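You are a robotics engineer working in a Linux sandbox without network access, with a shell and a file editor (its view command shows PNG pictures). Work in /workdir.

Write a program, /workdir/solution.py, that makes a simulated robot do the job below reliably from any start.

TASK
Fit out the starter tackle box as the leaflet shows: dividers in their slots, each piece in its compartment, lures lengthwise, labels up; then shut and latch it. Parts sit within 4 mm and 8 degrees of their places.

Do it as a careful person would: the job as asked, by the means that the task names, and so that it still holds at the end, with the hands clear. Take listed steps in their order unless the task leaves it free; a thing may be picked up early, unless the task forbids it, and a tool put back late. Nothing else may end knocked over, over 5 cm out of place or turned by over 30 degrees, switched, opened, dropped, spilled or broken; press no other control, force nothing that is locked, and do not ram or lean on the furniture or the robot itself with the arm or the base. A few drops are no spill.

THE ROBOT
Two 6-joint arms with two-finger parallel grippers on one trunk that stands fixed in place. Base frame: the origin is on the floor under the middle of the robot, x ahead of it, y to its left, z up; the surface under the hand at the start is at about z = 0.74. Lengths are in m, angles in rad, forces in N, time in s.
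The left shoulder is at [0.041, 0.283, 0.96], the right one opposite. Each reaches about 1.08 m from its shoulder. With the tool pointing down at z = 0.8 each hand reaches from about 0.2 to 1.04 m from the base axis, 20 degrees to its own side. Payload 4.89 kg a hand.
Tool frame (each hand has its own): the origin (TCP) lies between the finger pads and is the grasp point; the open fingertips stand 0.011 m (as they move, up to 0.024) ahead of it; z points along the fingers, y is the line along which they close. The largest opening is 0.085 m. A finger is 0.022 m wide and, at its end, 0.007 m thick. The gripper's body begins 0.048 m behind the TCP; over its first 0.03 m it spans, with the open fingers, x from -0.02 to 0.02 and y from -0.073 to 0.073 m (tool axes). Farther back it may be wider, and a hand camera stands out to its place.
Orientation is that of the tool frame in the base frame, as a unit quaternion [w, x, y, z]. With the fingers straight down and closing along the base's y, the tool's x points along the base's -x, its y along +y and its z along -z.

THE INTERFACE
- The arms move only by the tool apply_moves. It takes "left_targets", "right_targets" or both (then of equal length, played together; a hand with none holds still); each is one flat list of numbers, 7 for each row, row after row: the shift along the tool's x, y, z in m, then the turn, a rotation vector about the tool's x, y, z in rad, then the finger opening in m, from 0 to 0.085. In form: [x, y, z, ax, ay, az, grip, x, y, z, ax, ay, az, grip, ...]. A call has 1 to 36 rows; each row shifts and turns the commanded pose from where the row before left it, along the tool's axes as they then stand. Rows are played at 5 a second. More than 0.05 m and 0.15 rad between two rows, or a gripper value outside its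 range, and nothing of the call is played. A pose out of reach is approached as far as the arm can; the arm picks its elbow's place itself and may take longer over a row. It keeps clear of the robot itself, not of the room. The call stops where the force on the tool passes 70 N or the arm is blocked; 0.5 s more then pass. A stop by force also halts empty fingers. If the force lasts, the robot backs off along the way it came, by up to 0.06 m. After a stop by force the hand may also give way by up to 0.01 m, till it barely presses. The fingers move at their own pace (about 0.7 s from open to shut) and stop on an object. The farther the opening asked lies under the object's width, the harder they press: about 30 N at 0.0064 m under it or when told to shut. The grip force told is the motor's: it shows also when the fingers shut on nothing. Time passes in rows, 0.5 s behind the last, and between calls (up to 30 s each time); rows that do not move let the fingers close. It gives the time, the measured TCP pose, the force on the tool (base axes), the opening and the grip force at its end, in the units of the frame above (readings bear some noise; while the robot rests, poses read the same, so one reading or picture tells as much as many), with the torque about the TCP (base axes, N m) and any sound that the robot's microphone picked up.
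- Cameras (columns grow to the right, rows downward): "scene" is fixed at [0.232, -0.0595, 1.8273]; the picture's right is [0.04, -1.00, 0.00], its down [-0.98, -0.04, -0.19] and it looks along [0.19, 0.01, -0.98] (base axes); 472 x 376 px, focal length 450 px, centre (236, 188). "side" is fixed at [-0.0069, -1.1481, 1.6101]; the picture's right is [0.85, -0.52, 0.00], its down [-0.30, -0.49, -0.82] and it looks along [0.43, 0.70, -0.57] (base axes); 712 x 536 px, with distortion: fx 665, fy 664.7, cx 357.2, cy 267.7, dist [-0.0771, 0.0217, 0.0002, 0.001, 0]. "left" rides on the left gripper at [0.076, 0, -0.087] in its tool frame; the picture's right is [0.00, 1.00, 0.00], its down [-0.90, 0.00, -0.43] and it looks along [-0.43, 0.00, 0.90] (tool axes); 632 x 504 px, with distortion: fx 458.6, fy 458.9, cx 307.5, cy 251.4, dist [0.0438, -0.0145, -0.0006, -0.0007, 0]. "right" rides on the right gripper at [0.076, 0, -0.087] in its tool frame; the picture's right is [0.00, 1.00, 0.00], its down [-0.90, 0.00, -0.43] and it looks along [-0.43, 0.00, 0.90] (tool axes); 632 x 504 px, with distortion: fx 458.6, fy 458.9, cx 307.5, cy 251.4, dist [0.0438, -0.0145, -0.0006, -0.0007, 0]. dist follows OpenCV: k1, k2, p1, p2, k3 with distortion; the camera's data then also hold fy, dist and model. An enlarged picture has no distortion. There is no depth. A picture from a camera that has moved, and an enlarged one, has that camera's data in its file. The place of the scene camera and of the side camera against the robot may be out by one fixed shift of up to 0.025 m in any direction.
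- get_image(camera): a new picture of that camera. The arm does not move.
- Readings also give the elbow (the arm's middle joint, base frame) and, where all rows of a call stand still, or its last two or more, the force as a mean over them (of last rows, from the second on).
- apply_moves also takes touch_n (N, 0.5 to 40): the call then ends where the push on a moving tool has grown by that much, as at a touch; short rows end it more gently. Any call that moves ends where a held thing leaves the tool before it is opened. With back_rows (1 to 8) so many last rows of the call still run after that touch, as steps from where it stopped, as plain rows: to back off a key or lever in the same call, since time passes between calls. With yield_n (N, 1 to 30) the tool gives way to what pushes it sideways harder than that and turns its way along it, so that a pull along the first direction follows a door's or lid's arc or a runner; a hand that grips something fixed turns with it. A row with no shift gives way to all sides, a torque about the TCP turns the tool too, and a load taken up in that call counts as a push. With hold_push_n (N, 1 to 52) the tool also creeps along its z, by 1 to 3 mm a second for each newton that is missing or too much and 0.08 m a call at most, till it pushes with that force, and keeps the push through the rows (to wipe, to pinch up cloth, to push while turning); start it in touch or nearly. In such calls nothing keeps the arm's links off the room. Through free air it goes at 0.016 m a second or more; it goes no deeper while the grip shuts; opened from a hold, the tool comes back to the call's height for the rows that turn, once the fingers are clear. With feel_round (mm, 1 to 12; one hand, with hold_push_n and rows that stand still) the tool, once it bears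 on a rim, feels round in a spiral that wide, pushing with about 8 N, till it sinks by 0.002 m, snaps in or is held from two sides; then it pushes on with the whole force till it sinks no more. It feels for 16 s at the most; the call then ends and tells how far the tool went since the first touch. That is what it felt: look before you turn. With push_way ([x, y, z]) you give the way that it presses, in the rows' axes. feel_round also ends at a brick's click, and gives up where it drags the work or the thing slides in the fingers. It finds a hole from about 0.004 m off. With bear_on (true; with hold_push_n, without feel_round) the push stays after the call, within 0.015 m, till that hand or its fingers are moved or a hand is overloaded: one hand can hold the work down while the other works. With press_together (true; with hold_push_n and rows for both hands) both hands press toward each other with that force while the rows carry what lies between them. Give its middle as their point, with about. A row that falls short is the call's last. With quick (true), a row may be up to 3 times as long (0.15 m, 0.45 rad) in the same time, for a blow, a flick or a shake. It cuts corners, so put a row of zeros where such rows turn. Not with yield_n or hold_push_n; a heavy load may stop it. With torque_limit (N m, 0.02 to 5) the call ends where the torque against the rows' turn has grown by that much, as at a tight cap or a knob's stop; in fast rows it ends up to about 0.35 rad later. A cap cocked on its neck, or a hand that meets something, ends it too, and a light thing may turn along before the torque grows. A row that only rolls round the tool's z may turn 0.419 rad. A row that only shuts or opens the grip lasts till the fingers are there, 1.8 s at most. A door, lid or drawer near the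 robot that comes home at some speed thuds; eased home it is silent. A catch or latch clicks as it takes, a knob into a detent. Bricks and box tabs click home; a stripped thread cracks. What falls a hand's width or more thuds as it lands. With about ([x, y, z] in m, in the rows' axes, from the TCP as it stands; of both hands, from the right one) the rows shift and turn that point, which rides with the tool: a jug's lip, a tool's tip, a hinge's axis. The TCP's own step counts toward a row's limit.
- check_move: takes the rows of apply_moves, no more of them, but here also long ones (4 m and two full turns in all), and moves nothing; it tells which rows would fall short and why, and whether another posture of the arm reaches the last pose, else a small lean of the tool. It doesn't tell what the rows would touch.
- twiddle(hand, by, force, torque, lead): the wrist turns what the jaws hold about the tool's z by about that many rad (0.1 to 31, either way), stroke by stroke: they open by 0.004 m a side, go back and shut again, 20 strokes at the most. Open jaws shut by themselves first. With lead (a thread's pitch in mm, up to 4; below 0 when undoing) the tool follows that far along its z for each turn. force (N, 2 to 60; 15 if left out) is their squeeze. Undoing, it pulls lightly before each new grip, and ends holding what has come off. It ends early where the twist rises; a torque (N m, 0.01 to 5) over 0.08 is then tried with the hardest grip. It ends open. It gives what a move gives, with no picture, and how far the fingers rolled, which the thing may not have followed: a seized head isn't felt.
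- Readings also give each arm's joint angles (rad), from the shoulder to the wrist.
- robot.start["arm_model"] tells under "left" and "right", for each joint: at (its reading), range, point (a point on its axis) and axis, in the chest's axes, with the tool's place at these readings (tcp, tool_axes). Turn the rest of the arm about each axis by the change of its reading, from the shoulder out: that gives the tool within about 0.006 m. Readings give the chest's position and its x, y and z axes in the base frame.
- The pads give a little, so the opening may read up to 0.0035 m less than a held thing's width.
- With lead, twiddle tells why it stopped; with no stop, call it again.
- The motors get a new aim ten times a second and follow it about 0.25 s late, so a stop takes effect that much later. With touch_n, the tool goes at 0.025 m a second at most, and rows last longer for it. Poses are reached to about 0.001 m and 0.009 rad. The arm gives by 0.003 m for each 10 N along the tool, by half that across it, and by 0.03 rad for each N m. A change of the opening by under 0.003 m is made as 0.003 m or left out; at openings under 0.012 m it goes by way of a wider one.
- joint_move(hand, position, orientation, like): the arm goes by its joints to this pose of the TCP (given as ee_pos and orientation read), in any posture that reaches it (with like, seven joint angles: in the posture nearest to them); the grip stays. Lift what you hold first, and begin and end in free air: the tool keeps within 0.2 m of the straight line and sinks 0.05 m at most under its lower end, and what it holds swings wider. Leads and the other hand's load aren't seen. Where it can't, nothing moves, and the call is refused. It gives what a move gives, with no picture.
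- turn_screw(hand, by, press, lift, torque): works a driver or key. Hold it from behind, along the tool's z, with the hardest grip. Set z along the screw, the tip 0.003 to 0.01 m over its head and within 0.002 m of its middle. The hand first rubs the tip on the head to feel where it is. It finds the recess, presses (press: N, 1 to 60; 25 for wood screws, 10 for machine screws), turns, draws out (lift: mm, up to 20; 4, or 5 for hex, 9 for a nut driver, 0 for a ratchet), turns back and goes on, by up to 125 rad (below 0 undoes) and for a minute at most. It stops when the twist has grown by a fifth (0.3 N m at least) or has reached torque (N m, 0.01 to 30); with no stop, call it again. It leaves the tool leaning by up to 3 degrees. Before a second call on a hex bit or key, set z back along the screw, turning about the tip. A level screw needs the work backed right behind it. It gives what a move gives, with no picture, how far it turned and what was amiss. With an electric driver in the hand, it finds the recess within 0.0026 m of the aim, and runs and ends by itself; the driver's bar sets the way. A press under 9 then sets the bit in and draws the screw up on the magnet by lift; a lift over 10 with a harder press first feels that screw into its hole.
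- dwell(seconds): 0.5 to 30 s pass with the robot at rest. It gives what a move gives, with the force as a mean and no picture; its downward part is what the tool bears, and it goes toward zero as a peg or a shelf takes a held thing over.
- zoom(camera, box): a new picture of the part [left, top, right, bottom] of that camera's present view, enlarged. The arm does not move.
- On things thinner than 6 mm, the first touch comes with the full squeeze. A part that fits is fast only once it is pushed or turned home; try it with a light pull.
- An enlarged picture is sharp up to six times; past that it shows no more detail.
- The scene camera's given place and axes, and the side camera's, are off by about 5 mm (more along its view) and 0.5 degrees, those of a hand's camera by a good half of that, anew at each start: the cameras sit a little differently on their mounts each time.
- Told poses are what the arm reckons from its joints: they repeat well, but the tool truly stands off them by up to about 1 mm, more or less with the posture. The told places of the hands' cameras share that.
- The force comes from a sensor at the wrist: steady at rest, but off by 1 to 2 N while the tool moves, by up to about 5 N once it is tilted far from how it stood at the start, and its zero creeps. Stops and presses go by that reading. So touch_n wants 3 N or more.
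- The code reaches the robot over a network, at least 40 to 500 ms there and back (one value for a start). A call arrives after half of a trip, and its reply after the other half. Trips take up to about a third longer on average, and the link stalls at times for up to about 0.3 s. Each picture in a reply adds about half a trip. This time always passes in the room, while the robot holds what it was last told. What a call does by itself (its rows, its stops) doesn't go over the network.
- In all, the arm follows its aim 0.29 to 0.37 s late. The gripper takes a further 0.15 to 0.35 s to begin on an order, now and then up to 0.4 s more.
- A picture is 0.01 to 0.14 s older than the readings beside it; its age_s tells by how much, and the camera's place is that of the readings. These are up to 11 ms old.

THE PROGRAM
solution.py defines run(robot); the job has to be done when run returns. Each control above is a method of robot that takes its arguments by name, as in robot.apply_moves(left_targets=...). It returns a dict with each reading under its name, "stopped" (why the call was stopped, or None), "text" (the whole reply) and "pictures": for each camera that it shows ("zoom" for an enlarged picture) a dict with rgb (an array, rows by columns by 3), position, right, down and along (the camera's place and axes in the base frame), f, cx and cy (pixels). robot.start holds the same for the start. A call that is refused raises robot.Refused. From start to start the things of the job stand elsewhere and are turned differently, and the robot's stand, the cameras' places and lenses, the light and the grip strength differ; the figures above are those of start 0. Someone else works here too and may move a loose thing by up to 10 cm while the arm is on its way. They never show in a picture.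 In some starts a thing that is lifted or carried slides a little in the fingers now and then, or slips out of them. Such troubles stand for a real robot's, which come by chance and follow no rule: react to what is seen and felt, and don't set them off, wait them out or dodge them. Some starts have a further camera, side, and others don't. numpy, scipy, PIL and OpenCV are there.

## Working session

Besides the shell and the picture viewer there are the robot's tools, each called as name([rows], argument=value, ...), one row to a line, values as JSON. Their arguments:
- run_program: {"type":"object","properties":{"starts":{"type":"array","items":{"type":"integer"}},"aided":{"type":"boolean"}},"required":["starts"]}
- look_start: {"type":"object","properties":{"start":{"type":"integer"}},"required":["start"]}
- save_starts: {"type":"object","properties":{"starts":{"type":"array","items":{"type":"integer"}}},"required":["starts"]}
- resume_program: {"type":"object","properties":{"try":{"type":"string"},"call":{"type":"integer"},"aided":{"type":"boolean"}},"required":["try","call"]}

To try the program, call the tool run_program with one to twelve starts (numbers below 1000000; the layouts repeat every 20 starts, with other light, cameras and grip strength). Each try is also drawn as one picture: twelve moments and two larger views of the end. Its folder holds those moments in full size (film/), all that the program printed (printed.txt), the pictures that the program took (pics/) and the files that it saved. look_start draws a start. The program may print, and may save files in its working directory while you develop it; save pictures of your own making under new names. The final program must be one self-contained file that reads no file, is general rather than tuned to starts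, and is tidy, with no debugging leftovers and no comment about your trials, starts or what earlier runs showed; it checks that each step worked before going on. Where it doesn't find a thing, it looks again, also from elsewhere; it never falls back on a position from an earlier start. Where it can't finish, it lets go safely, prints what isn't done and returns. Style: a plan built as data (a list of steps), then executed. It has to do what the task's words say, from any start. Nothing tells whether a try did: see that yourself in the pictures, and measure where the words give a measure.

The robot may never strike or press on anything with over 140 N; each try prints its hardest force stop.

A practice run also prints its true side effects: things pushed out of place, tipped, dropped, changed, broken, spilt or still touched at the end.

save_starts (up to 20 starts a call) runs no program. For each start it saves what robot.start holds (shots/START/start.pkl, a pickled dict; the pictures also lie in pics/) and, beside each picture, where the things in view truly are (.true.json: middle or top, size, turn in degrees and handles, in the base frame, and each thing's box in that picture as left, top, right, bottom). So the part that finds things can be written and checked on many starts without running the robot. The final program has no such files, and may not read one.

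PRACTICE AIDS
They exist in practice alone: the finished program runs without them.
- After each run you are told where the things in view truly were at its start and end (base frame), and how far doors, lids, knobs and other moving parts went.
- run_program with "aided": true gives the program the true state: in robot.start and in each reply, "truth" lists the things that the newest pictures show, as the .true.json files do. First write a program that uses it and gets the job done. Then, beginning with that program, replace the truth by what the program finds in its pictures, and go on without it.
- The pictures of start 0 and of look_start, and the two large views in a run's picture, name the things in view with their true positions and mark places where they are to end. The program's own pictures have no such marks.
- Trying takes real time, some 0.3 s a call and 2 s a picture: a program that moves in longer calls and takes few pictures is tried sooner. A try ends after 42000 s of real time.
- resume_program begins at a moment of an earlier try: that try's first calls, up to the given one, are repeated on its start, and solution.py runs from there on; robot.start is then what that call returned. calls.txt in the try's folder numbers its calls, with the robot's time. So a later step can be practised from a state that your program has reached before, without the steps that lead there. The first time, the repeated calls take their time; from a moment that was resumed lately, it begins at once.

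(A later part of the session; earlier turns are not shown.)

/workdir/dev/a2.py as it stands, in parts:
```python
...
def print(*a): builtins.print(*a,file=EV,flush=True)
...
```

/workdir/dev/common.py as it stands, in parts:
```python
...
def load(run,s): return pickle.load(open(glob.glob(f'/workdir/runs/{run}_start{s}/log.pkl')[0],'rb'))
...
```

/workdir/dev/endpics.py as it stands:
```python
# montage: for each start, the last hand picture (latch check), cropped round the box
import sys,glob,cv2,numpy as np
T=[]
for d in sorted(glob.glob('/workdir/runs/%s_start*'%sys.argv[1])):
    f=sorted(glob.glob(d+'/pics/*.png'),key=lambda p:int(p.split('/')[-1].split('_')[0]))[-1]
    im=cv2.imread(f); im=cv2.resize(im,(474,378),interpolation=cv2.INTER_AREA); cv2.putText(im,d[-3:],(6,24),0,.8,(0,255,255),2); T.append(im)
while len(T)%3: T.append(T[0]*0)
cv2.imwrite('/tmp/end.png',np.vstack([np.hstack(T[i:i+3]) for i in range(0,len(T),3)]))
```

run_program(starts=[326,327,328,329,330,331,332,333,334,335,336,337])

```text
start 326: the program ran to its end; ended at 1139 s after 584 calls; force stops 0; side effects: none; picture: runs/052_start326/film.png
truly, at the start (base frame, m): starter tackle box middle [0.516, -0.012, 0.76], turned 17.0 degrees; divider middle [0.594, 0.352, 0.762], turned -94.0 degrees; divider middle [0.592, 0.318, 0.762], turned -94.0 degrees; divider middle [0.59, 0.284, 0.762], turned -94.0 degrees; divider middle [0.588, 0.25, 0.762], turned -94.0 degrees; divider middle [0.586, 0.216, 0.762], turned -94.0 degrees; divider middle [0.584, 0.182, 0.762], turned -94.0 degrees; leader spool middle [0.425, 0.318, 0.749], turned 143.0 degrees; popper middle [0.432, -0.244, 0.749], turned 97.0 degrees; split shot tin middle [0.326, 0.099,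 0.75], turned 137.0 degrees; bead jar middle [0.448, 0.169, 0.754], turned -31.0 degrees; bobber middle [0.696, -0.138, 0.756], turned -173.0 degrees; crankbait middle [0.675, -0.291, 0.748], turned 41.0 degrees; crankbait middle [0.341, -0.003, 0.748], turned -106.0 degrees; cannonball sinker middle [0.324, -0.216, 0.753], turned -46.0 degrees; hook tin middle [0.74, 0.112, 0.75], turned 159.0 degrees
truly, at the end (base frame, m): starter tackle box middle [0.517, -0.014, 0.76], turned 17.0 degrees; divider middle [0.447, 0.029, 0.761], turned -163.0 degrees; divider middle [0.551, 0.06, 0.761], turned -163.0 degrees; divider middle [0.464, -0.03, 0.761], turned -163.0 degrees; divider middle [0.534, -0.009, 0.761], turned -164.0 degrees; divider middle [0.517, -0.078, 0.761], turned -163.0 degrees; divider middle [0.587, -0.057, 0.761], turned -163.0 degrees; leader spool middle [0.42, 0.02, 0.753], turned -105.0 degrees; popper middle [0.5, 0.046, 0.753], turned 17.0 degrees; split shot tin middle [0.579, 0.067, 0.754], turned -114.0 degrees; bead jar middle [0.438, -0.038, 0.758], turned -49.0 degrees; bobber middle [0.499, -0.019, 0.76], turned 82.0 degrees; crankbait middle [0.579, 0.004, 0.752], turned 16.0 degrees; crankbait middle [0.473, -0.091, 0.752], turned 16.0 degrees; cannonball sinker middle [0.551, -0.066, 0.757], turned -119.0 degrees; hook tin middle [0.613, -0.048, 0.754], turned 165.0 degrees
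stow hook tin: the hook tin has not come along
The box is fitted out, shut and latched.

start 327: the program ran to its end; ended at 1037 s after 527 calls; force stops 0; side effects: none; picture: runs/052_start327/film.png
truly, at the start (base frame, m): starter tackle box middle [0.582, -0.009, 0.76], turned -49.0 degrees; divider middle [0.796, 0.288, 0.762], turned -86.0 degrees; divider middle [0.799, 0.254, 0.762], turned -86.0 degrees; divider middle [0.802, 0.22, 0.762], turned -86.0 degrees; divider middle [0.804, 0.186, 0.762], turned -86.0 degrees; divider middle [0.807, 0.152, 0.762], turned -86.0 degrees; divider middle [0.809, 0.118, 0.762], turned -86.0 degrees; leader spool middle [0.461, 0.283, 0.749], turned -138.0 degrees; popper middle [0.521, -0.383, 0.749], turned 36.0 degrees; split shot tin middle [0.691, 0.317, 0.75], turned -82.0 degrees; bead jar middle [0.607, 0.274, 0.754], turned 137.0 degrees; bobber middle [0.577, -0.301, 0.756], turned -27.0 degrees; crankbait middle [0.79, -0.18, 0.748], turned 3.0 degrees; crankbait middle [0.615, -0.204, 0.748], turned -17.0 degrees; cannonball sinker middle [0.49, -0.191, 0.753], turned 29.0 degrees; hook tin middle [0.521, 0.436, 0.75], turned -152.0 degrees
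truly, at the end (base frame, m): starter tackle box middle [0.572, -0.017, 0.76], turned -49.0 degrees; divider middle [0.582, 0.065, 0.761], turned -49.0 degrees; divider middle [0.654, -0.018, 0.761], turned -49.0 degrees; divider middle [0.536, 0.025, 0.761], turned -49.0 degrees; divider middle [0.584, -0.03, 0.761], turned -49.0 degrees; divider middle [0.514, -0.043, 0.761], turned -49.0 degrees; divider middle [0.562, -0.098, 0.761], turned -49.0 degrees; leader spool middle [0.563, 0.086, 0.753], turned -92.0 degrees; popper middle [0.618, 0.023, 0.753], turned -50.0 degrees; split shot tin middle [0.672, -0.039, 0.754], turned -36.0 degrees; bead jar middle [0.518, 0.046, 0.758], turned 147.0 degrees; bobber middle [0.561, -0.001, 0.76], turned 11.0 degrees; crankbait middle [0.615, -0.064, 0.752], turned -49.0 degrees; crankbait middle [0.484, -0.008, 0.752], turned -50.0 degrees; cannonball sinker middle [0.538, -0.07, 0.757], turned 72.0 degrees; hook tin middle [0.58, -0.119, 0.754], turned -133.0 degrees
stow leader spool: the leader spool is no longer where it was
The box is fitted out, shut and latched.

start 328: the program ran to its end; ended at 972 s after 553 calls; force stops 0; side effects: none; picture: runs/052_start328/film.png
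truly, at the start (base frame, m): starter tackle box middle [0.436, 0.058, 0.76], turned -106.0 degrees; divider middle [0.571, 0.398, 0.762], turned -90.0 degrees; divider middle [0.571, 0.364, 0.762], turned -90.0 degrees; divider middle [0.571, 0.33, 0.762], turned -90.0 degrees; divider middle [0.571, 0.296, 0.762], turned -90.0 degrees; divider middle [0.571, 0.262, 0.762], turned -90.0 degrees; divider middle [0.571, 0.228, 0.762], turned -90.0 degrees; leader spool middle [0.417, 0.328, 0.749], turned 39.0 degrees; popper middle [0.517, -0.164, 0.749], turned 17.0 degrees; split shot tin middle [0.738, 0.303, 0.75], turned 121.0 degrees; bead jar middle [0.679, 0.431, 0.754], turned -138.0 degrees; bobber middle [0.338, -0.154, 0.756], turned 75.0 degrees; crankbait middle [0.726, -0.023, 0.748], turned -175.0 degrees; crankbait middle [0.432, -0.325, 0.748], turned 137.0 degrees; cannonball sinker middle [0.602, -0.34, 0.753], turned -78.0 degrees; hook tin middle [0.565, 0.508, 0.75], turned -136.0 degrees
truly, at the end (base frame, m): starter tackle box middle [0.439, 0.056, 0.76], turned -107.0 degrees; divider middle [0.513, 0.091, 0.761], turned -107.0 degrees; divider middle [0.482, -0.014, 0.761], turned -107.0 degrees; divider middle [0.455, 0.109, 0.761], turned -106.0 degrees; divider middle [0.434, 0.039, 0.761], turned -107.0 degrees; divider middle [0.386, 0.091, 0.761], turned -107.0 degrees; divider middle [0.365, 0.021, 0.761], turned -107.0 degrees; leader spool middle [0.52, 0.118, 0.753], turned 19.0 degrees; popper middle [0.498, 0.037, 0.753], turned -108.0 degrees; split shot tin middle [0.473, -0.039, 0.754], turned 109.0 degrees; bead jar middle [0.462, 0.134, 0.758], turned -125.0 degrees; bobber middle [0.444, 0.074, 0.76], turned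 57.0 degrees; crankbait middle [0.421, -0.007, 0.752], turned -107.0 degrees; crankbait middle [0.399, 0.135, 0.752], turned -107.0 degrees; cannonball sinker middle [0.376, 0.056, 0.757], turned -64.0 degrees; hook tin middle [0.357, -0.005, 0.754], turned -126.0 degrees
stow popper: the popper is no longer where it was
stow popper: the popper has to be taken up anew
The box is fitted out, shut and latched.

start 329: the program ran to its end; ended at 1023 s after 506 calls; force stops 0; side effects: none; picture: runs/052_start329/film.png
truly, at the start (base frame, m): starter tackle box middle [0.553, -0.103, 0.76], turned 63.0 degrees; divider middle [0.67, 0.251, 0.762], turned -68.0 degrees; divider middle [0.683, 0.22, 0.762], turned -68.0 degrees; divider middle [0.696, 0.188, 0.762], turned -68.0 degrees; divider middle [0.708, 0.157, 0.762], turned -68.0 degrees; divider middle [0.721, 0.125, 0.762], turned -68.0 degrees; divider middle [0.734, 0.094, 0.762], turned -68.0 degrees; leader spool middle [0.464, 0.223, 0.749], turned 125.0 degrees; popper middle [0.405, -0.389, 0.749], turned -81.0 degrees; split shot tin middle [0.544, 0.175, 0.75], turned 144.0 degrees; bead jar middle [0.494, 0.089, 0.754], turned -70.0 degrees; bobber middle [0.431, -0.282, 0.756], turned 37.0 degrees; crankbait middle [0.481, -0.4, 0.748], turned 86.0 degrees; crankbait middle [0.431, -0.483, 0.748], turned 168.0 degrees; cannonball sinker middle [0.714, -0.46, 0.753], turned -6.0 degrees; hook tin middle [0.549, 0.287, 0.75], turned -43.0 degrees
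truly, at the end (base frame, m): starter tackle box middle [0.552, -0.107, 0.76], turned 62.0 degrees; divider middle [0.472, -0.127, 0.761], turned -118.0 degrees; divider middle [0.525, -0.03, 0.761], turned -118.0 degrees; divider middle [0.526, -0.156, 0.761], turned -118.0 degrees; divider middle [0.561, -0.091, 0.761], turned -119.0 degrees; divider middle [0.597, -0.152, 0.761], turned -118.0 degrees; divider middle [0.632, -0.088, 0.761], turned -118.0 degrees; leader spool middle [0.459, -0.151, 0.753], turned 96.0 degrees; popper middle [0.498, -0.079, 0.753], turned 62.0 degrees; split shot tin middle [0.537, -0.005, 0.754], turned 120.0 degrees; bead jar middle [0.512, -0.181, 0.758], turned -77.0 degrees; bobber middle [0.544, -0.124, 0.76], turned -140.0 degrees; crankbait middle [0.583, -0.05, 0.752], turned 62.0 degrees; crankbait middle [0.577, -0.191, 0.752], turned 61.0 degrees; cannonball sinker middle [0.614, -0.12, 0.757], turned -34.0 degrees; hook tin middle [0.644, -0.063, 0.754], turned -37.0 degrees
The box is fitted out, shut and latched.

start 330: the program ran to its end; ended at 1156 s after 556 calls; force stops 0; side effects: none; picture: runs/052_start330/film.png
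truly, at the start (base frame, m): starter tackle box middle [0.54, 0.023, 0.76], turned -167.0 degrees; divider middle [0.63, 0.355, 0.762], turned -90.0 degrees; divider middle [0.63, 0.321, 0.762], turned -90.0 degrees; divider middle [0.63, 0.287, 0.762], turned -90.0 degrees; divider middle [0.63, 0.253, 0.762], turned -90.0 degrees; divider middle [0.63, 0.219, 0.762], turned -90.0 degrees; divider middle [0.63, 0.185, 0.762], turned -90.0 degrees; leader spool middle [0.795, 0.145, 0.749], turned -46.0 degrees; popper middle [0.55, -0.15, 0.749], turned 166.0 degrees; split shot tin middle [0.473, 0.236, 0.75], turned 141.0 degrees; bead jar middle [0.731, 0.425, 0.754], turned 80.0 degrees; bobber middle [0.507, -0.385, 0.756], turned 35.0 degrees; crankbait middle [0.57, -0.319, 0.748], turned -26.0 degrees; crankbait middle [0.731, -0.332, 0.748], turned -15.0 degrees; cannonball sinker middle [0.689, -0.127, 0.753], turned -4.0 degrees; hook tin middle [0.721, 0.343, 0.75], turned 103.0 degrees
truly, at the end (base frame, m): starter tackle box middle [0.54, 0.023, 0.76], turned -166.0 degrees; divider middle [0.608, -0.023, 0.761], turned -166.0 degrees; divider middle [0.502, -0.05, 0.761], turned -166.0 degrees; divider middle [0.594, 0.036, 0.761], turned -166.0 degrees; divider middle [0.523, 0.018, 0.761], turned -166.0 degrees; divider middle [0.543, 0.086, 0.761], turned -166.0 degrees; divider middle [0.472, 0.068, 0.761], turned -166.0 degrees; leader spool middle [0.634, -0.016, 0.753], turned -122.0 degrees; popper middle [0.554, -0.037, 0.753], turned -166.0 degrees; split shot tin middle [0.475, -0.058, 0.754], turned 69.0 degrees; bead jar middle [0.62, 0.043, 0.758], turned 93.0 degrees; bobber middle [0.558, 0.027, 0.76], turned -9.0 degrees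; crankbait middle [0.478, 0.006, 0.752], turned -166.0 degrees; crankbait middle [0.587, 0.098, 0.752], turned -166.0 degrees; cannonball sinker middle [0.506, 0.079, 0.757], turned -77.0 degrees; hook tin middle [0.444, 0.062, 0.754], turned 112.0 degrees
stow popper: the popper lies the other way round
stow green crankbait: the green crankbait is no longer where it was
The box is fitted out, shut and latched.

start 331: the program ran to its end; ended at 1085 s after 604 calls; force stops 0; side effects: none; picture: runs/052_start331/film.png
truly, at the start (base frame, m): starter tackle box middle [0.67, -0.047, 0.76], turned -108.0 degrees; divider middle [0.732, 0.353, 0.762], turned -99.0 degrees; divider middle [0.726, 0.319, 0.762], turned -99.0 degrees; divider middle [0.721, 0.286, 0.762], turned -99.0 degrees; divider middle [0.715, 0.252, 0.762], turned -99.0 degrees; divider middle [0.71, 0.219, 0.762], turned -99.0 degrees; divider middle [0.704, 0.185, 0.762], turned -99.0 degrees; leader spool middle [0.95, 0.263, 0.749], turned 123.0 degrees; popper middle [0.543, -0.254, 0.749], turned -86.0 degrees; split shot tin middle [0.61, 0.319, 0.75], turned -12.0 degrees; bead jar middle [0.483, 0.129, 0.754], turned 79.0 degrees; bobber middle [0.66, -0.385, 0.756], turned 149.0 degrees; crankbait middle [0.555, -0.403, 0.748], turned -92.0 degrees; crankbait middle [0.858, -0.283, 0.748], turned 105.0 degrees; cannonball sinker middle [0.682, -0.258, 0.753], turned 165.0 degrees; hook tin middle [0.564, 0.408, 0.75], turned -51.0 degrees
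truly, at the end (base frame, m): starter tackle box middle [0.671, -0.042, 0.76], turned -107.0 degrees; divider middle [0.746, -0.007, 0.761], turned -107.0 degrees; divider middle [0.713, -0.112, 0.761], turned -107.0 degrees; divider middle [0.688, 0.011, 0.761], turned -107.0 degrees; divider middle [0.666, -0.059, 0.761], turned 73.0 degrees; divider middle [0.618, -0.007, 0.761], turned -107.0 degrees; divider middle [0.596, -0.076, 0.761], turned -107.0 degrees; leader spool middle [0.754, 0.017, 0.753], turned 109.0 degrees; popper middle [0.73, -0.061, 0.753], turned -108.0 degrees; split shot tin middle [0.704, -0.138, 0.754], turned -28.0 degrees; bead jar middle [0.696, 0.037, 0.758], turned 91.0 degrees; bobber middle [0.676, -0.024, 0.76], turned 96.0 degrees; crankbait middle [0.652, -0.103, 0.752], turned -107.0 degrees; crankbait middle [0.633, 0.038, 0.752], turned -111.0 degrees; cannonball sinker middle [0.606, -0.041, 0.757], turned 148.0 degrees; hook tin middle [0.587, -0.102, 0.754], turned -48.0 degrees
stow divider 4: the divider 4 does not stand in its slot
stow divider 4: the divider 4 has not come along
stow hook tin: the left hand did not get there: stopped in row 5 (left hand): the held thing left the tool; the commanded pose is now the measured one
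stow hook tin: the hook tin has slipped out
The box is fitted out, shut and latched.

start 332: the program ran to its end; ended at 880 s after 499 calls; force stops 0; side effects: none; picture: runs/052_start332/film.png
truly, at the start (base frame, m): starter tackle box middle [0.549, -0.091, 0.76], turned 79.0 degrees; divider middle [0.515, 0.27, 0.762], turned -95.0 degrees; divider middle [0.512, 0.237, 0.762], turned -95.0 degrees; divider middle [0.509, 0.203, 0.762], turned -95.0 degrees; divider middle [0.505, 0.169, 0.762], turned -95.0 degrees; divider middle [0.502, 0.135, 0.762], turned -95.0 degrees; divider middle [0.499, 0.101, 0.762], turned -95.0 degrees; leader spool middle [0.344, 0.258, 0.749], turned 172.0 degrees; popper middle [0.31, -0.475, 0.749], turned -141.0 degrees; split shot tin middle [0.521, 0.388, 0.75], turned 22.0 degrees; bead jar middle [0.716, 0.258, 0.754], turned 123.0 degrees; bobber middle [0.414, -0.288, 0.756], turned 162.0 degrees; crankbait middle [0.34, -0.32, 0.748], turned 138.0 degrees; crankbait middle [0.458, -0.417, 0.748], turned 105.0 degrees; cannonball sinker middle [0.348, -0.171, 0.753], turned 95.0 degrees; hook tin middle [0.644, 0.12, 0.75], turned -35.0 degrees
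truly, at the end (base frame, m): starter tackle box middle [0.545, -0.095, 0.76], turned 79.0 degrees; divider middle [0.475, -0.136, 0.761], turned -101.0 degrees; divider middle [0.497, -0.028, 0.761], turned -101.0 degrees; divider middle [0.535, -0.149, 0.761], turned -101.0 degrees; divider middle [0.549, -0.077, 0.761], turned -101.0 degrees; divider middle [0.601, -0.124, 0.761], turned -101.0 degrees; divider middle [0.616, -0.052, 0.761], turned -102.0 degrees; leader spool middle [0.47, -0.163, 0.753], turned 155.0 degrees; popper middle [0.485, -0.081, 0.753], turned 78.0 degrees; split shot tin middle [0.502, -0.001, 0.754], turned 9.0 degrees; bead jar middle [0.529, -0.175, 0.758], turned 113.0 degrees; bobber middle [0.542, -0.112, 0.76], turned 150.0 degrees; crankbait middle [0.557, -0.03, 0.752], turned 78.0 degrees; crankbait middle [0.592, -0.17, 0.752], turned 78.0 degrees; cannonball sinker middle [0.608, -0.088, 0.757], turned 84.0 degrees; hook tin middle [0.62, -0.025, 0.754], turned -43.0 degrees
stow popper: the right hand cannot take the popper to its place
The box is fitted out, shut and latched.

start 333: the program ran to its end; ended at 958 s after 559 calls; force stops 0; side effects: none; picture: runs/052_start333/film.png
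truly, at the start (base frame, m): starter tackle box middle [0.711, -0.04, 0.76], turned -49.0 degrees; divider middle [0.677, 0.311, 0.762], turned -109.0 degrees; divider middle [0.665, 0.278, 0.762], turned -109.0 degrees; divider middle [0.654, 0.246, 0.762], turned -109.0 degrees; divider middle [0.643, 0.214, 0.762], turned -109.0 degrees; divider middle [0.632, 0.182, 0.762], turned -109.0 degrees; divider middle [0.621, 0.15, 0.762], turned -109.0 degrees; leader spool middle [0.408, 0.057, 0.749], turned 34.0 degrees; popper middle [0.566, -0.457, 0.749], turned 168.0 degrees; split shot tin middle [0.526, 0.405, 0.75], turned -119.0 degrees; bead jar middle [0.696, 0.427, 0.754], turned -69.0 degrees; bobber middle [0.53, -0.235, 0.756], turned 18.0 degrees; crankbait middle [0.715, -0.447, 0.748], turned 166.0 degrees; crankbait middle [0.542, -0.373, 0.748], turned -131.0 degrees; cannonball sinker middle [0.758, -0.219, 0.753], turned -101.0 degrees; hook tin middle [0.505, 0.312, 0.75], turned -2.0 degrees
truly, at the end (base frame, m): starter tackle box middle [0.705, -0.042, 0.76], turned -49.0 degrees; divider middle [0.716, 0.04, 0.761], turned -49.0 degrees; divider middle [0.787, -0.043, 0.761], turned -49.0 degrees; divider middle [0.67, 0.0, 0.761], turned -49.0 degrees; divider middle [0.717, -0.055, 0.761], turned -49.0 degrees; divider middle [0.647, -0.068, 0.761], turned -49.0 degrees; divider middle [0.695, -0.123, 0.761], turned -49.0 degrees; leader spool middle [0.699, 0.06, 0.753], turned 74.0 degrees; popper middle [0.752, -0.002, 0.753], turned -50.0 degrees; split shot tin middle [0.805, -0.063, 0.754], turned -86.0 degrees; bead jar middle [0.65, 0.021, 0.758], turned -60.0 degrees; bobber middle [0.693, -0.028, 0.76], turned 29.0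 degrees; crankbait middle [0.748, -0.091, 0.752], turned -49.0 degrees; crankbait middle [0.617, -0.032, 0.752], turned -49.0 degrees; cannonball sinker middle [0.671, -0.094, 0.757], turned -32.0 degrees; hook tin middle [0.713, -0.145, 0.754], turned 7.0 degrees
stow bead jar: the bead jar is no longer where it was
The box is fitted out, shut and latched.

start 334: the program ran to its end; ended at 2113 s after 794 calls; force stops 0; side effects: none; picture: runs/052_start334/film.png
truly, at the start (base frame, m): starter tackle box middle [0.554, -0.03, 0.76], turned -13.0 degrees; divider middle [0.611, 0.336, 0.762], turned -75.0 degrees; divider middle [0.62, 0.304, 0.762], turned -75.0 degrees; divider middle [0.629, 0.271, 0.762], turned -75.0 degrees; divider middle [0.638, 0.238, 0.762], turned -75.0 degrees; divider middle [0.646, 0.205, 0.762], turned -75.0 degrees; divider middle [0.655, 0.172, 0.762], turned -75.0 degrees; leader spool middle [0.44, 0.144, 0.749], turned 33.0 degrees; popper middle [0.485, -0.296, 0.749], turned 61.0 degrees; split shot tin middle [0.537, 0.477, 0.75], turned 57.0 degrees; bead jar middle [0.428, 0.351, 0.754], turned 40.0 degrees; bobber middle [0.555, -0.31, 0.756], turned -76.0 degrees; crankbait middle [0.749, -0.253, 0.748], turned -81.0 degrees; crankbait middle [0.457, -0.444, 0.748], turned -141.0 degrees; cannonball sinker middle [0.398, -0.208, 0.753], turned -40.0 degrees; hook tin middle [0.513, 0.292, 0.75], turned 41.0 degrees
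truly, at the end (base frame, m): starter tackle box middle [0.555, -0.038, 0.76], turned -13.0 degrees; divider middle [0.516, 0.033, 0.761], turned -13.0 degrees; divider middle [0.622, 0.009, 0.761], turned -13.0 degrees; divider middle [0.502, -0.025, 0.761], turned -13.0 degrees; divider middle [0.573, -0.042, 0.761], turned -13.0 degrees; divider middle [0.524, -0.093, 0.761], turned -13.0 degrees; divider middle [0.596, -0.11, 0.761], turned -13.0 degrees; leader spool middle [0.488, 0.04, 0.753], turned -40.0 degrees; popper middle [0.568, 0.022, 0.753], turned -8.0 degrees; split shot tin middle [0.651, 0.002, 0.754], turned 137.0 degrees; bead jar middle [0.475, -0.02, 0.758], turned 25.0 degrees; bobber middle [0.538, -0.035, 0.759], turned -146.0 degrees; crankbait middle [0.617, -0.052, 0.752], turned -13.0 degrees; crankbait middle [0.478, -0.082, 0.752], turned -13.0 degrees; cannonball sinker middle [0.558, -0.101, 0.757], turned 40.0 degrees; hook tin middle [0.623, -0.116, 0.754], turned 23.0 degrees
stow hook tin: the hook tin has slipped out
stow popper: the right hand did not get there: stopped in row 5 (right hand): the held thing left the tool; the commanded pose is now the measured one
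stow popper: the popper has slipped out
stow popper: the popper is nowhere to be seen
stow popper: the popper has to be taken up anew
stow bobber: the bobber is no longer where it was
The box is fitted out, shut and latched.

start 335: the program ran to its end; ended at 1091 s after 533 calls; force stops 0; side effects: none; picture: runs/052_start335/film.png
truly, at the start (base frame, m): starter tackle box middle [0.741, -0.045, 0.76], turned 2.0 degrees; divider middle [0.65, 0.272, 0.762], turned -87.0 degrees; divider middle [0.652, 0.238, 0.762], turned -87.0 degrees; divider middle [0.653, 0.204, 0.762], turned -87.0 degrees; divider middle [0.655, 0.17, 0.762], turned -87.0 degrees; divider middle [0.657, 0.136, 0.762], turned -87.0 degrees; divider middle [0.658, 0.102, 0.762], turned -87.0 degrees; leader spool middle [0.48, 0.226, 0.749], turned -76.0 degrees; popper middle [0.594, -0.483, 0.749], turned 120.0 degrees; split shot tin middle [0.911, 0.077, 0.75], turned 31.0 degrees; bead jar middle [0.458, 0.313, 0.754], turned -103.0 degrees; bobber middle [0.649, -0.232, 0.756], turned -49.0 degrees; crankbait middle [0.572, -0.14, 0.748], turned -125.0 degrees; crankbait middle [0.47, -0.288, 0.748], turned -62.0 degrees; cannonball sinker middle [0.49, -0.217, 0.753], turned 14.0 degrees; hook tin middle [0.804, 0.208, 0.75], turned -113.0 degrees
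truly, at the end (base frame, m): starter tackle box middle [0.742, -0.051, 0.76], turned 3.0 degrees; divider middle [0.685, 0.008, 0.761], turned 2.0 degrees; divider middle [0.795, 0.012, 0.761], turned -178.0 degrees; divider middle [0.687, -0.054, 0.761], turned -177.0 degrees; divider middle [0.76, -0.051, 0.761], turned -177.0 degrees; divider middle [0.727, -0.113, 0.761], turned -177.0 degrees; divider middle [0.8, -0.11, 0.761], turned 3.0 degrees; leader spool middle [0.656, 0.006, 0.753], turned 12.0 degrees; popper middle [0.739, 0.01, 0.753], turned 2.0 degrees; split shot tin middle [0.824, 0.013, 0.754], turned 94.0 degrees; bead jar middle [0.66, -0.055, 0.758], turned -98.0 degrees; bobber middle [0.725, -0.053, 0.76], turned -136.0 degrees; crankbait middle [0.805, -0.049, 0.752], turned 2.0 degrees; crankbait middle [0.68, -0.116, 0.752], turned 2.0 degrees; cannonball sinker middle [0.764, -0.112, 0.757], turned -74.0 degrees; hook tin middle [0.829, -0.108, 0.754], turned -136.0 degrees
The box is fitted out, shut and latched.

start 336: the program ran to its end; ended at 1250 s after 550 calls; force stops 0; side effects: none; picture: runs/052_start336/film.png
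truly, at the start (base frame, m): starter tackle box middle [0.557, -0.078, 0.76], turned 35.0 degrees; divider middle [0.581, 0.28, 0.762], turned -88.0 degrees; divider middle [0.582, 0.246, 0.762], turned -88.0 degrees; divider middle [0.583, 0.212, 0.762], turned -88.0 degrees; divider middle [0.584, 0.178, 0.762], turned -88.0 degrees; divider middle [0.585, 0.144, 0.762], turned -88.0 degrees; divider middle [0.586, 0.11, 0.762], turned -88.0 degrees; leader spool middle [0.411, 0.185, 0.749], turned -48.0 degrees; popper middle [0.663, -0.389, 0.749], turned 103.0 degrees; split shot tin middle [0.424, 0.277, 0.75], turned 1.0 degrees; bead jar middle [0.348, 0.351, 0.754], turned 150.0 degrees; bobber middle [0.439, -0.287, 0.756], turned 16.0 degrees; crankbait middle [0.355, -0.224, 0.748], turned -133.0 degrees; crankbait middle [0.479, -0.385, 0.748], turned -65.0 degrees; cannonball sinker middle [0.33, -0.155, 0.753], turned -155.0 degrees; hook tin middle [0.73, 0.235, 0.75], turned 39.0 degrees
truly, at the end (base frame, m): starter tackle box middle [0.56, -0.081, 0.76], turned 34.0 degrees; divider middle [0.481, -0.061, 0.761], turned -146.0 degrees; divider middle [0.572, 0.001, 0.761], turned -146.0 degrees; divider middle [0.515, -0.111, 0.761], turned -146.0 degrees; divider middle [0.575, -0.07, 0.761], turned -146.0 degrees; divider middle [0.579, -0.142, 0.761], turned -146.0 degrees; divider middle [0.64, -0.101, 0.761], turned -146.0 degrees; leader spool middle [0.457, -0.077, 0.753], turned 163.0 degrees; popper middle [0.525, -0.029, 0.753], turned 34.0 degrees; split shot tin middle [0.594, 0.016, 0.754], turned -53.0 degrees; bead jar middle [0.492, -0.125, 0.758], turned 149.0 degrees; bobber middle [0.546, -0.089, 0.76], turned -63.0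 degrees; crankbait middle [0.612, -0.044, 0.752], turned 34.0 degrees; crankbait middle [0.54, -0.167, 0.752], turned 34.0 degrees; cannonball sinker middle [0.609, -0.12, 0.757], turned 126.0 degrees; hook tin middle [0.662, -0.084, 0.754], turned 36.0 degrees
The box is fitted out, shut and latched.

start 337: the program ran to its end; ended at 1182 s after 593 calls; force stops 0; side effects: none; picture: runs/052_start337/film.png
truly, at the start (base frame, m): starter tackle box middle [0.539, 0.009, 0.76], turned 147.0 degrees; divider middle [0.578, 0.352, 0.762], turned -89.0 degrees; divider middle [0.578, 0.318, 0.762], turned -89.0 degrees; divider middle [0.579, 0.284, 0.762], turned -89.0 degrees; divider middle [0.579, 0.25, 0.762], turned -89.0 degrees; divider middle [0.579, 0.216, 0.762], turned -89.0 degrees; divider middle [0.58, 0.182, 0.762], turned -89.0 degrees; leader spool middle [0.438, 0.235, 0.749], turned 162.0 degrees; popper middle [0.709, -0.339, 0.749], turned 110.0 degrees; split shot tin middle [0.672, 0.316, 0.75], turned 0.0 degrees; bead jar middle [0.664, 0.449, 0.754], turned -25.0 degrees; bobber middle [0.439, -0.228, 0.756], turned 162.0 degrees; crankbait middle [0.508, -0.245, 0.748], turned -118.0 degrees; crankbait middle [0.369, -0.388, 0.748], turned 152.0 degrees; cannonball sinker middle [0.539, -0.352, 0.753], turned -143.0 degrees; hook tin middle [0.341, 0.108, 0.75], turned -31.0 degrees
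truly, at the end (base frame, m): starter tackle box middle [0.531, -0.004, 0.76], turned 147.0 degrees; divider middle [0.544, -0.085, 0.761], turned -33.0 degrees; divider middle [0.452, -0.025, 0.761], turned -33.0 degrees; divider middle [0.577, -0.034, 0.761], turned -33.0 degrees; divider middle [0.516, 0.006, 0.761], turned -33.0 degrees; divider middle [0.58, 0.037, 0.761], turned -33.0 degrees; divider middle [0.519, 0.077, 0.761], turned -33.0 degrees; leader spool middle [0.569, -0.1, 0.753], turned 38.0 degrees; popper middle [0.499, -0.056, 0.753], turned 147.0 degrees; split shot tin middle [0.429, -0.01, 0.754], turned 56.0 degrees; bead jar middle [0.601, -0.05, 0.758], turned -29.0 degrees; bobber middle [0.546, -0.015, 0.759], turned -171.0 degrees; crankbait middle [0.478, 0.029, 0.752], turned 147.0 degrees; crankbait middle [0.617, 0.012, 0.752], turned 147.0 degrees; cannonball sinker middle [0.55, 0.056, 0.757], turned -118.0 degrees; hook tin middle [0.495, 0.092, 0.754], turned -37.0 degrees
The box is fitted out, shut and latched.
```

```bash
cd /workdir && cmp solution.py runs/052_start326/solution.py && echo same && cat > /tmp/j052.txt <<'EOF'
326 517 -14 760 17;447 29 761 -163;551 60 761 -163;464 -30 761 -163;534 -9 761 -164;517 -78 761 -163;587 -57 761 -163;420 20 753 -105;500 46 753 17;579 67 754 -114;438 -38 758 -49;499 -19 760 82;579 4 752 16;473 -91 752 16;551 -66 757 -119;613 -48 754 165
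327 572 -17 760 -49;582 65 761 -49;654 -18 761 -49;536 25 761 -49;584 -30 761 -49;514 -43 761 -49;562 -98 761 -49;563 86 753 -92;618 23 753 -50;672 -39 754 -36;518 46 758 147;561 -1 760 11;615 -64 752 -49;484 -8 752 -50;538 -70 757 72;580 -119 754 -133
328 439 56 760 -107;513 91 761 -107;482 -14 761 -107;455 109 761 -106;434 39 761 -107;386 91 761 -107;365 21 761 -107;520 118 753 19;498 37 753 -108;473 -39 754 109;462 134 758 -125;444 74 760 57;421 -7 752 -107;399 135 752 -107;376 56 757 -64;357 -5 754 -126
329 552 -107 760 62;472 -127 761 -118;525 -30 761 -118;526 -156 761 -118;561 -91 761 -119;597 -152 761 -118;632 -88 761 -118;459 -151 753 96;498 -79 753 62;537 -5 754 120;512 -181 758 -77;544 -124 760 -140;583 -50 752 62;577 -191 752 61;614 -120 757 -34;644 -63 754 -37
330 540 23 760 -166;608 -23 761 -166;502 -50 761 -166;594 36 761 -166;523 18 761 -166;543 86 761 -166;472 68 761 -166;634 -16 753 -122;554 -37 753 -166;475 -58 754 69;620 43 758 93;558 27 760 -9;478 6 752 -166;587 98 752 -166;506 79 757 -77;444 62 754 112
331 671 -42 760 -107;746 -7 761 -107;713 -112 761 -107;688 11 761 -107;666 -59 761 73;618 -7 761 -107;596 -76 761 -107;754 17 753 109;730 -61 753 -108;704 -138 754 -28;696 37 758 91;676 -24 760 96;652 -103 752 -107;633 38 752 -111;606 -41 757 148;587 -102 754 -48
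332 545 -95 760 79;475 -136 761 -101;497 -28 761 -101;535 -149 761 -101;549 -77 761 -101;601 -124 761 -101;616 -52 761 -102;470 -163 753 155;485 -81 753 78;502 -1 754 9;529 -175 758 113;542 -112 760 150;557 -30 752 78;592 -170 752 78;608 -88 757 84;620 -25 754 -43
333 705 -42 760 -49;716 40 761 -49;787 -43 761 -49;670 0 761 -49;717 -55 761 -49;647 -68 761 -49;695 -123 761 -49;699 60 753 74;752 -2 753 -50;805 -63 754 -86;650 21 758 -60;693 -28 760 29;748 -91 752 -49;617 -32 752 -49;671 -94 757 -32;713 -145 754 7
334 555 -38 760 -13;516 33 761 -13;622 9 761 -13;502 -25 761 -13;573 -42 761 -13;524 -93 761 -13;596 -110 761 -13;488 40 753 -40;568 22 753 -8;651 2 754 137;475 -20 758 25;538 -35 759 -146;617 -52 752 -13;478 -82 752 -13;558 -101 757 40;623 -116 754 23
335 742 -51 760 3;685 8 761 2;795 12 761 -178;687 -54 761 -177;760 -51 761 -177;727 -113 761 -177;800 -110 761 3;656 6 753 12;739 10 753 2;824 13 754 94;660 -55 758 -98;725 -53 760 -136;805 -49 752 2;680 -116 752 2;764 -112 757 -74;829 -108 754 -136
336 560 -81 760 34;481 -61 761 -146;572 1 761 -146;515 -111 761 -146;575 -70 761 -146;579 -142 761 -146;640 -101 761 -146;457 -77 753 163;525 -29 753 34;594 16 754 -53;492 -125 758 149;546 -89 760 -63;612 -44 752 34;540 -167 752 34;609 -120 757 126;662 -84 754 36
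337 531 -4 760 147;544 -85 761 -33;452 -25 761 -33;577 -34 761 -33;516 6 761 -33;580 37 761 -33;519 77 761 -33;569 -100 753 38;499 -56 753 147;429 -10 754 56;601 -50 758 -29;546 -15 759 -171;478 29 752 147;617 12 752 147;550 56 757 -118;495 92 754 -37
EOF
python dev/judge.py < /tmp/j052.txt; python dev/endpics.py 052; tail -n 4 runs/052_start326/calls.txt; cat runs/052_start334/printed.txt
```

```text
same
326 dividers max 0.9 mm 1 deg z {761} | pieces popper 1.7 sinker 1.6 split  1.3 | lures 1 deg dz 0
327 dividers max 0.8 mm 0 deg z {761} | pieces bobber 2.4 green  1.7 leader 1.0 | lures 1 deg dz 0
328 dividers max 0.6 mm 1 deg z {761} | pieces split  1.8 popper 1.6 green  1.4 | lures 1 deg dz 0
329 dividers max 0.8 mm 1 deg z {761} | pieces purple 2.5 bead j 1.5 bobber 1.2 | lures 1 deg dz 0
330 dividers max 1.0 mm 0 deg z {761} | pieces sinker 1.9 split  1.6 popper 1.3 | lures 0 deg dz 0
331 dividers max 1.1 mm 0 deg z {761} | pieces leader 1.9 hook t 1.6 sinker 1.4 | lures 4 deg dz 0
332 dividers max 1.7 mm 1 deg z {761} | pieces popper 2.0 green  2.0 leader 1.5 | lures 1 deg dz 0
333 dividers max 1.0 mm 0 deg z {761} | pieces leader 1.9 split  1.7 sinker 1.7 | lures 1 deg dz 0
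334 dividers max 1.3 mm 0 deg z {761} | pieces split  2.1 bobber 1.3 sinker 1.3 | lures 5 deg dz 1
335 dividers max 1.0 mm 1 deg z {761} | pieces split  2.2 hook t 1.8 bobber 1.7 | lures 1 deg dz 0
336 dividers max 1.0 mm 0 deg z {761} | pieces bobber 2.5 bead j 2.1 green  1.9 | lures 0 deg dz 0
337 dividers max 0.6 mm 0 deg z {761} | pieces green  2.4 leader 2.3 popper 1.7 | lures 0 deg dz 1
581 1131.6 s apply_moves
582 1135.0 s apply_moves
583 1135.2 s get_image
584 1139.0 s apply_moves
stow hook tin: the hook tin has slipped out
stow popper: the right hand did not get there: stopped in row 5 (right hand): the held thing left the tool; the commanded pose is now the measured one
stow popper: the popper has slipped out
stow popper: the popper is nowhere to be seen
stow popper: the popper has to be taken up anew
stow bobber: the bobber is no longer where it was
The box is fitted out, shut and latched.
```

View /tmp/end.png

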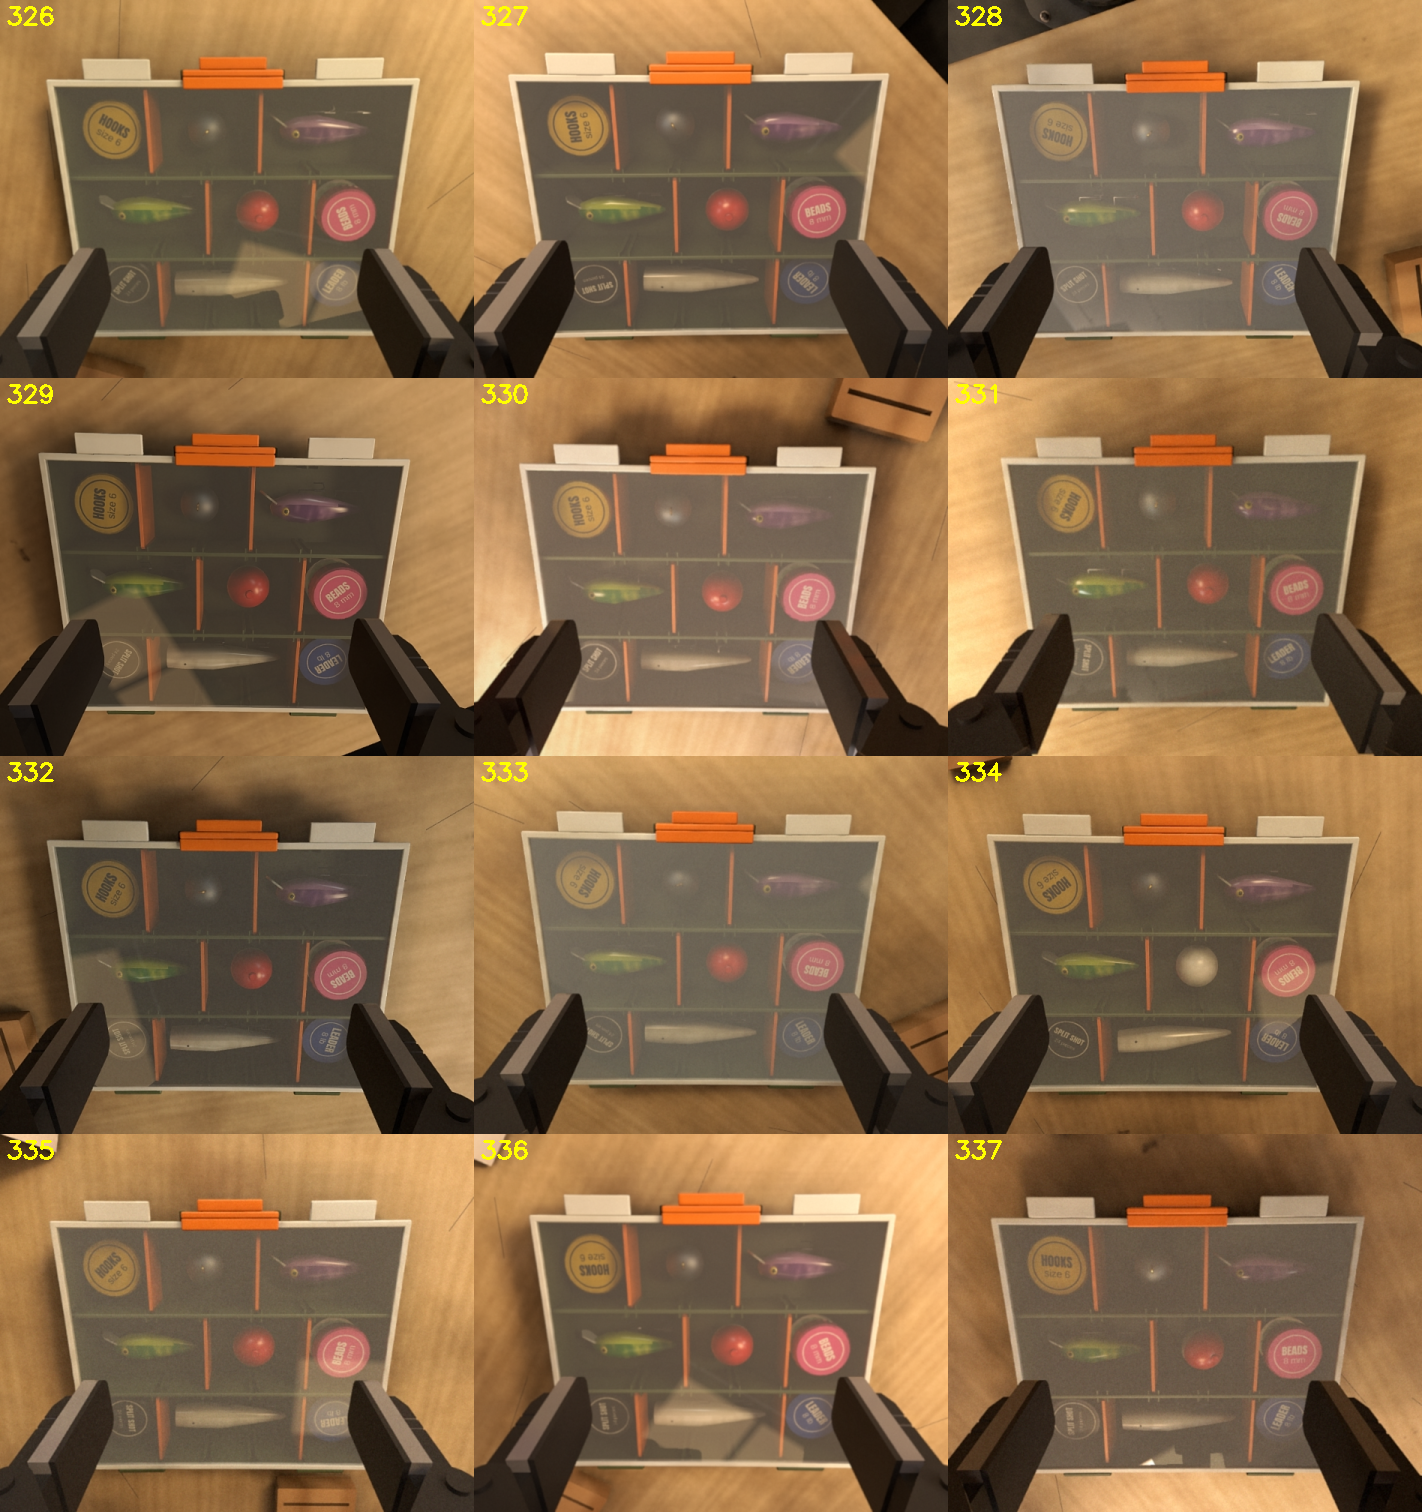

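View /workdir/runs/052_start334/film.png

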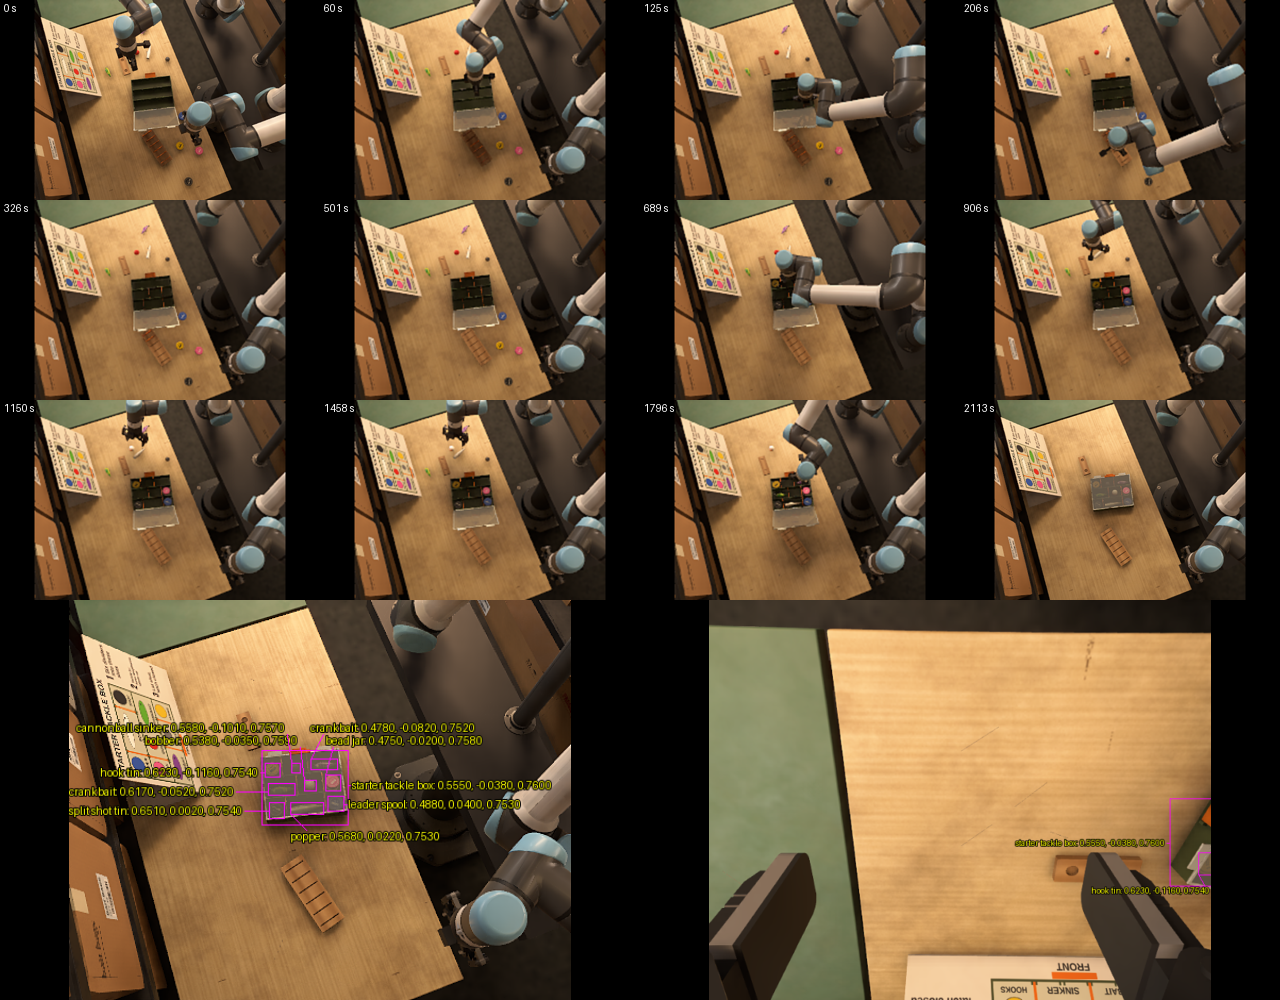

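```bash
cd /workdir && grep -h "RESULT bobber" runs/0[34]*/events.txt | sed 's/.*tilt \([0-9]*\).*/\1/' | sort -n | tr '\n' ' ' | cut -c1-900; echo; grep -h "RESULT sinker" runs/0[34]*/events.txt | sed 's/.*tilt \([0-9]*\).*/\1/' | sort -n | tr '\n' ' ' | cut -c1-900; echo; ls pics | head -40; ls runs/052_start334/pics | head -12; python - <<'EOF'
import json,glob
f=sorted(glob.glob('/workdir/shots/0/pics/*scene*.true.json'))[0]
d=json.load(open(f)); 
T=d if isinstance(d,list) else d.get('things',d)
for t in T:
    if any(k in t['name'] for k in('bobber','sinker','hook tin')): print(t)
EOF
```

```text
0 0 0 0 0 0 0 0 0 0 0 0 0 0 0 0 0 0 0 0 0 0 0 0 0 0 0 0 0 0 0 0 0 0 0 0 0 0 0 0 0 0 0 0 0 0 0 0 0 0 0 0 0 0 0 0 0 0 0 0 0 0 0 0 0 0 0 0 0 0 0 0 0 0 0 0 0 0 0 0 0 0 0 0 0 0 28 28 28 59 90 90 90 121 121 152 

0 0 0 0 0 0 0 0 0 0 0 0 0 0 0 0 0 0 0 0 0 0 0 0 0 0 0 0 0 0 0 0 0 0 0 0 0 0 0 0 0 0 0 0 0 0 0 0 0 0 0 0 0 0 0 0 0 0 0 0 0 0 0 0 0 0 0 0 0 0 0 0 0 0 0 0 0 0 0 0 0 0 0 0 0 0 0 0 0 0 0 0 90 90 121 121 152 

000_left.json
000_left.png
000_right.json
000_right.png
000_scene.json
000_scene.png
000_side.json
000_side.png
002_left.json
002_left.png
003_right.json
003_right.png
{'name': 'bobber', 'centre': [0.614, -0.281, 0.756], 'size': [0.031, 0.029, 0.031], 'yaw': -121.0, 'tilt': 0, 'foot_top_z': [0.74, 0.771], 'box': [321, 118, 334, 130]}
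{'name': 'cannonball sinker', 'centre': [0.465, -0.431, 0.753], 'size': [0.026, 0.025, 0.026], 'yaw': -106.0, 'tilt': 0, 'foot_top_z': [0.74, 0.766], 'box': [383, 179, 394, 190]}
{'name': 'hook tin', 'centre': [0.305, 0.007, 0.75], 'size': [0.042, 0.042, 0.02], 'yaw': -106.0, 'tilt': 0, 'foot_top_z': [0.74, 0.76], 'box': [200, 233, 217, 251]}
```

```bash
cd /workdir && python - <<'EOF'
import glob,cv2,numpy as np
F=sorted(glob.glob('/workdir/runs/052_start334/pics/*.png'),key=lambda p:int(p.split('/')[-1].split('_')[0]))[:10]
print([f.split('/')[-1] for f in F])
T=[cv2.imread(f) for f in F if 'left' in f or 'right' in f][:8]
cv2.imwrite('/tmp/leaf.png',np.vstack([np.hstack(T[2:4]),np.hstack(T[4:6])]))
EOF
```

```text
['000_scene.png', '000_left.png', '000_right.png', '000_side.png', '002_left.png', '003_right.png', '006_left.png', '007_right.png', '009_left.png', '010_right.png']
```

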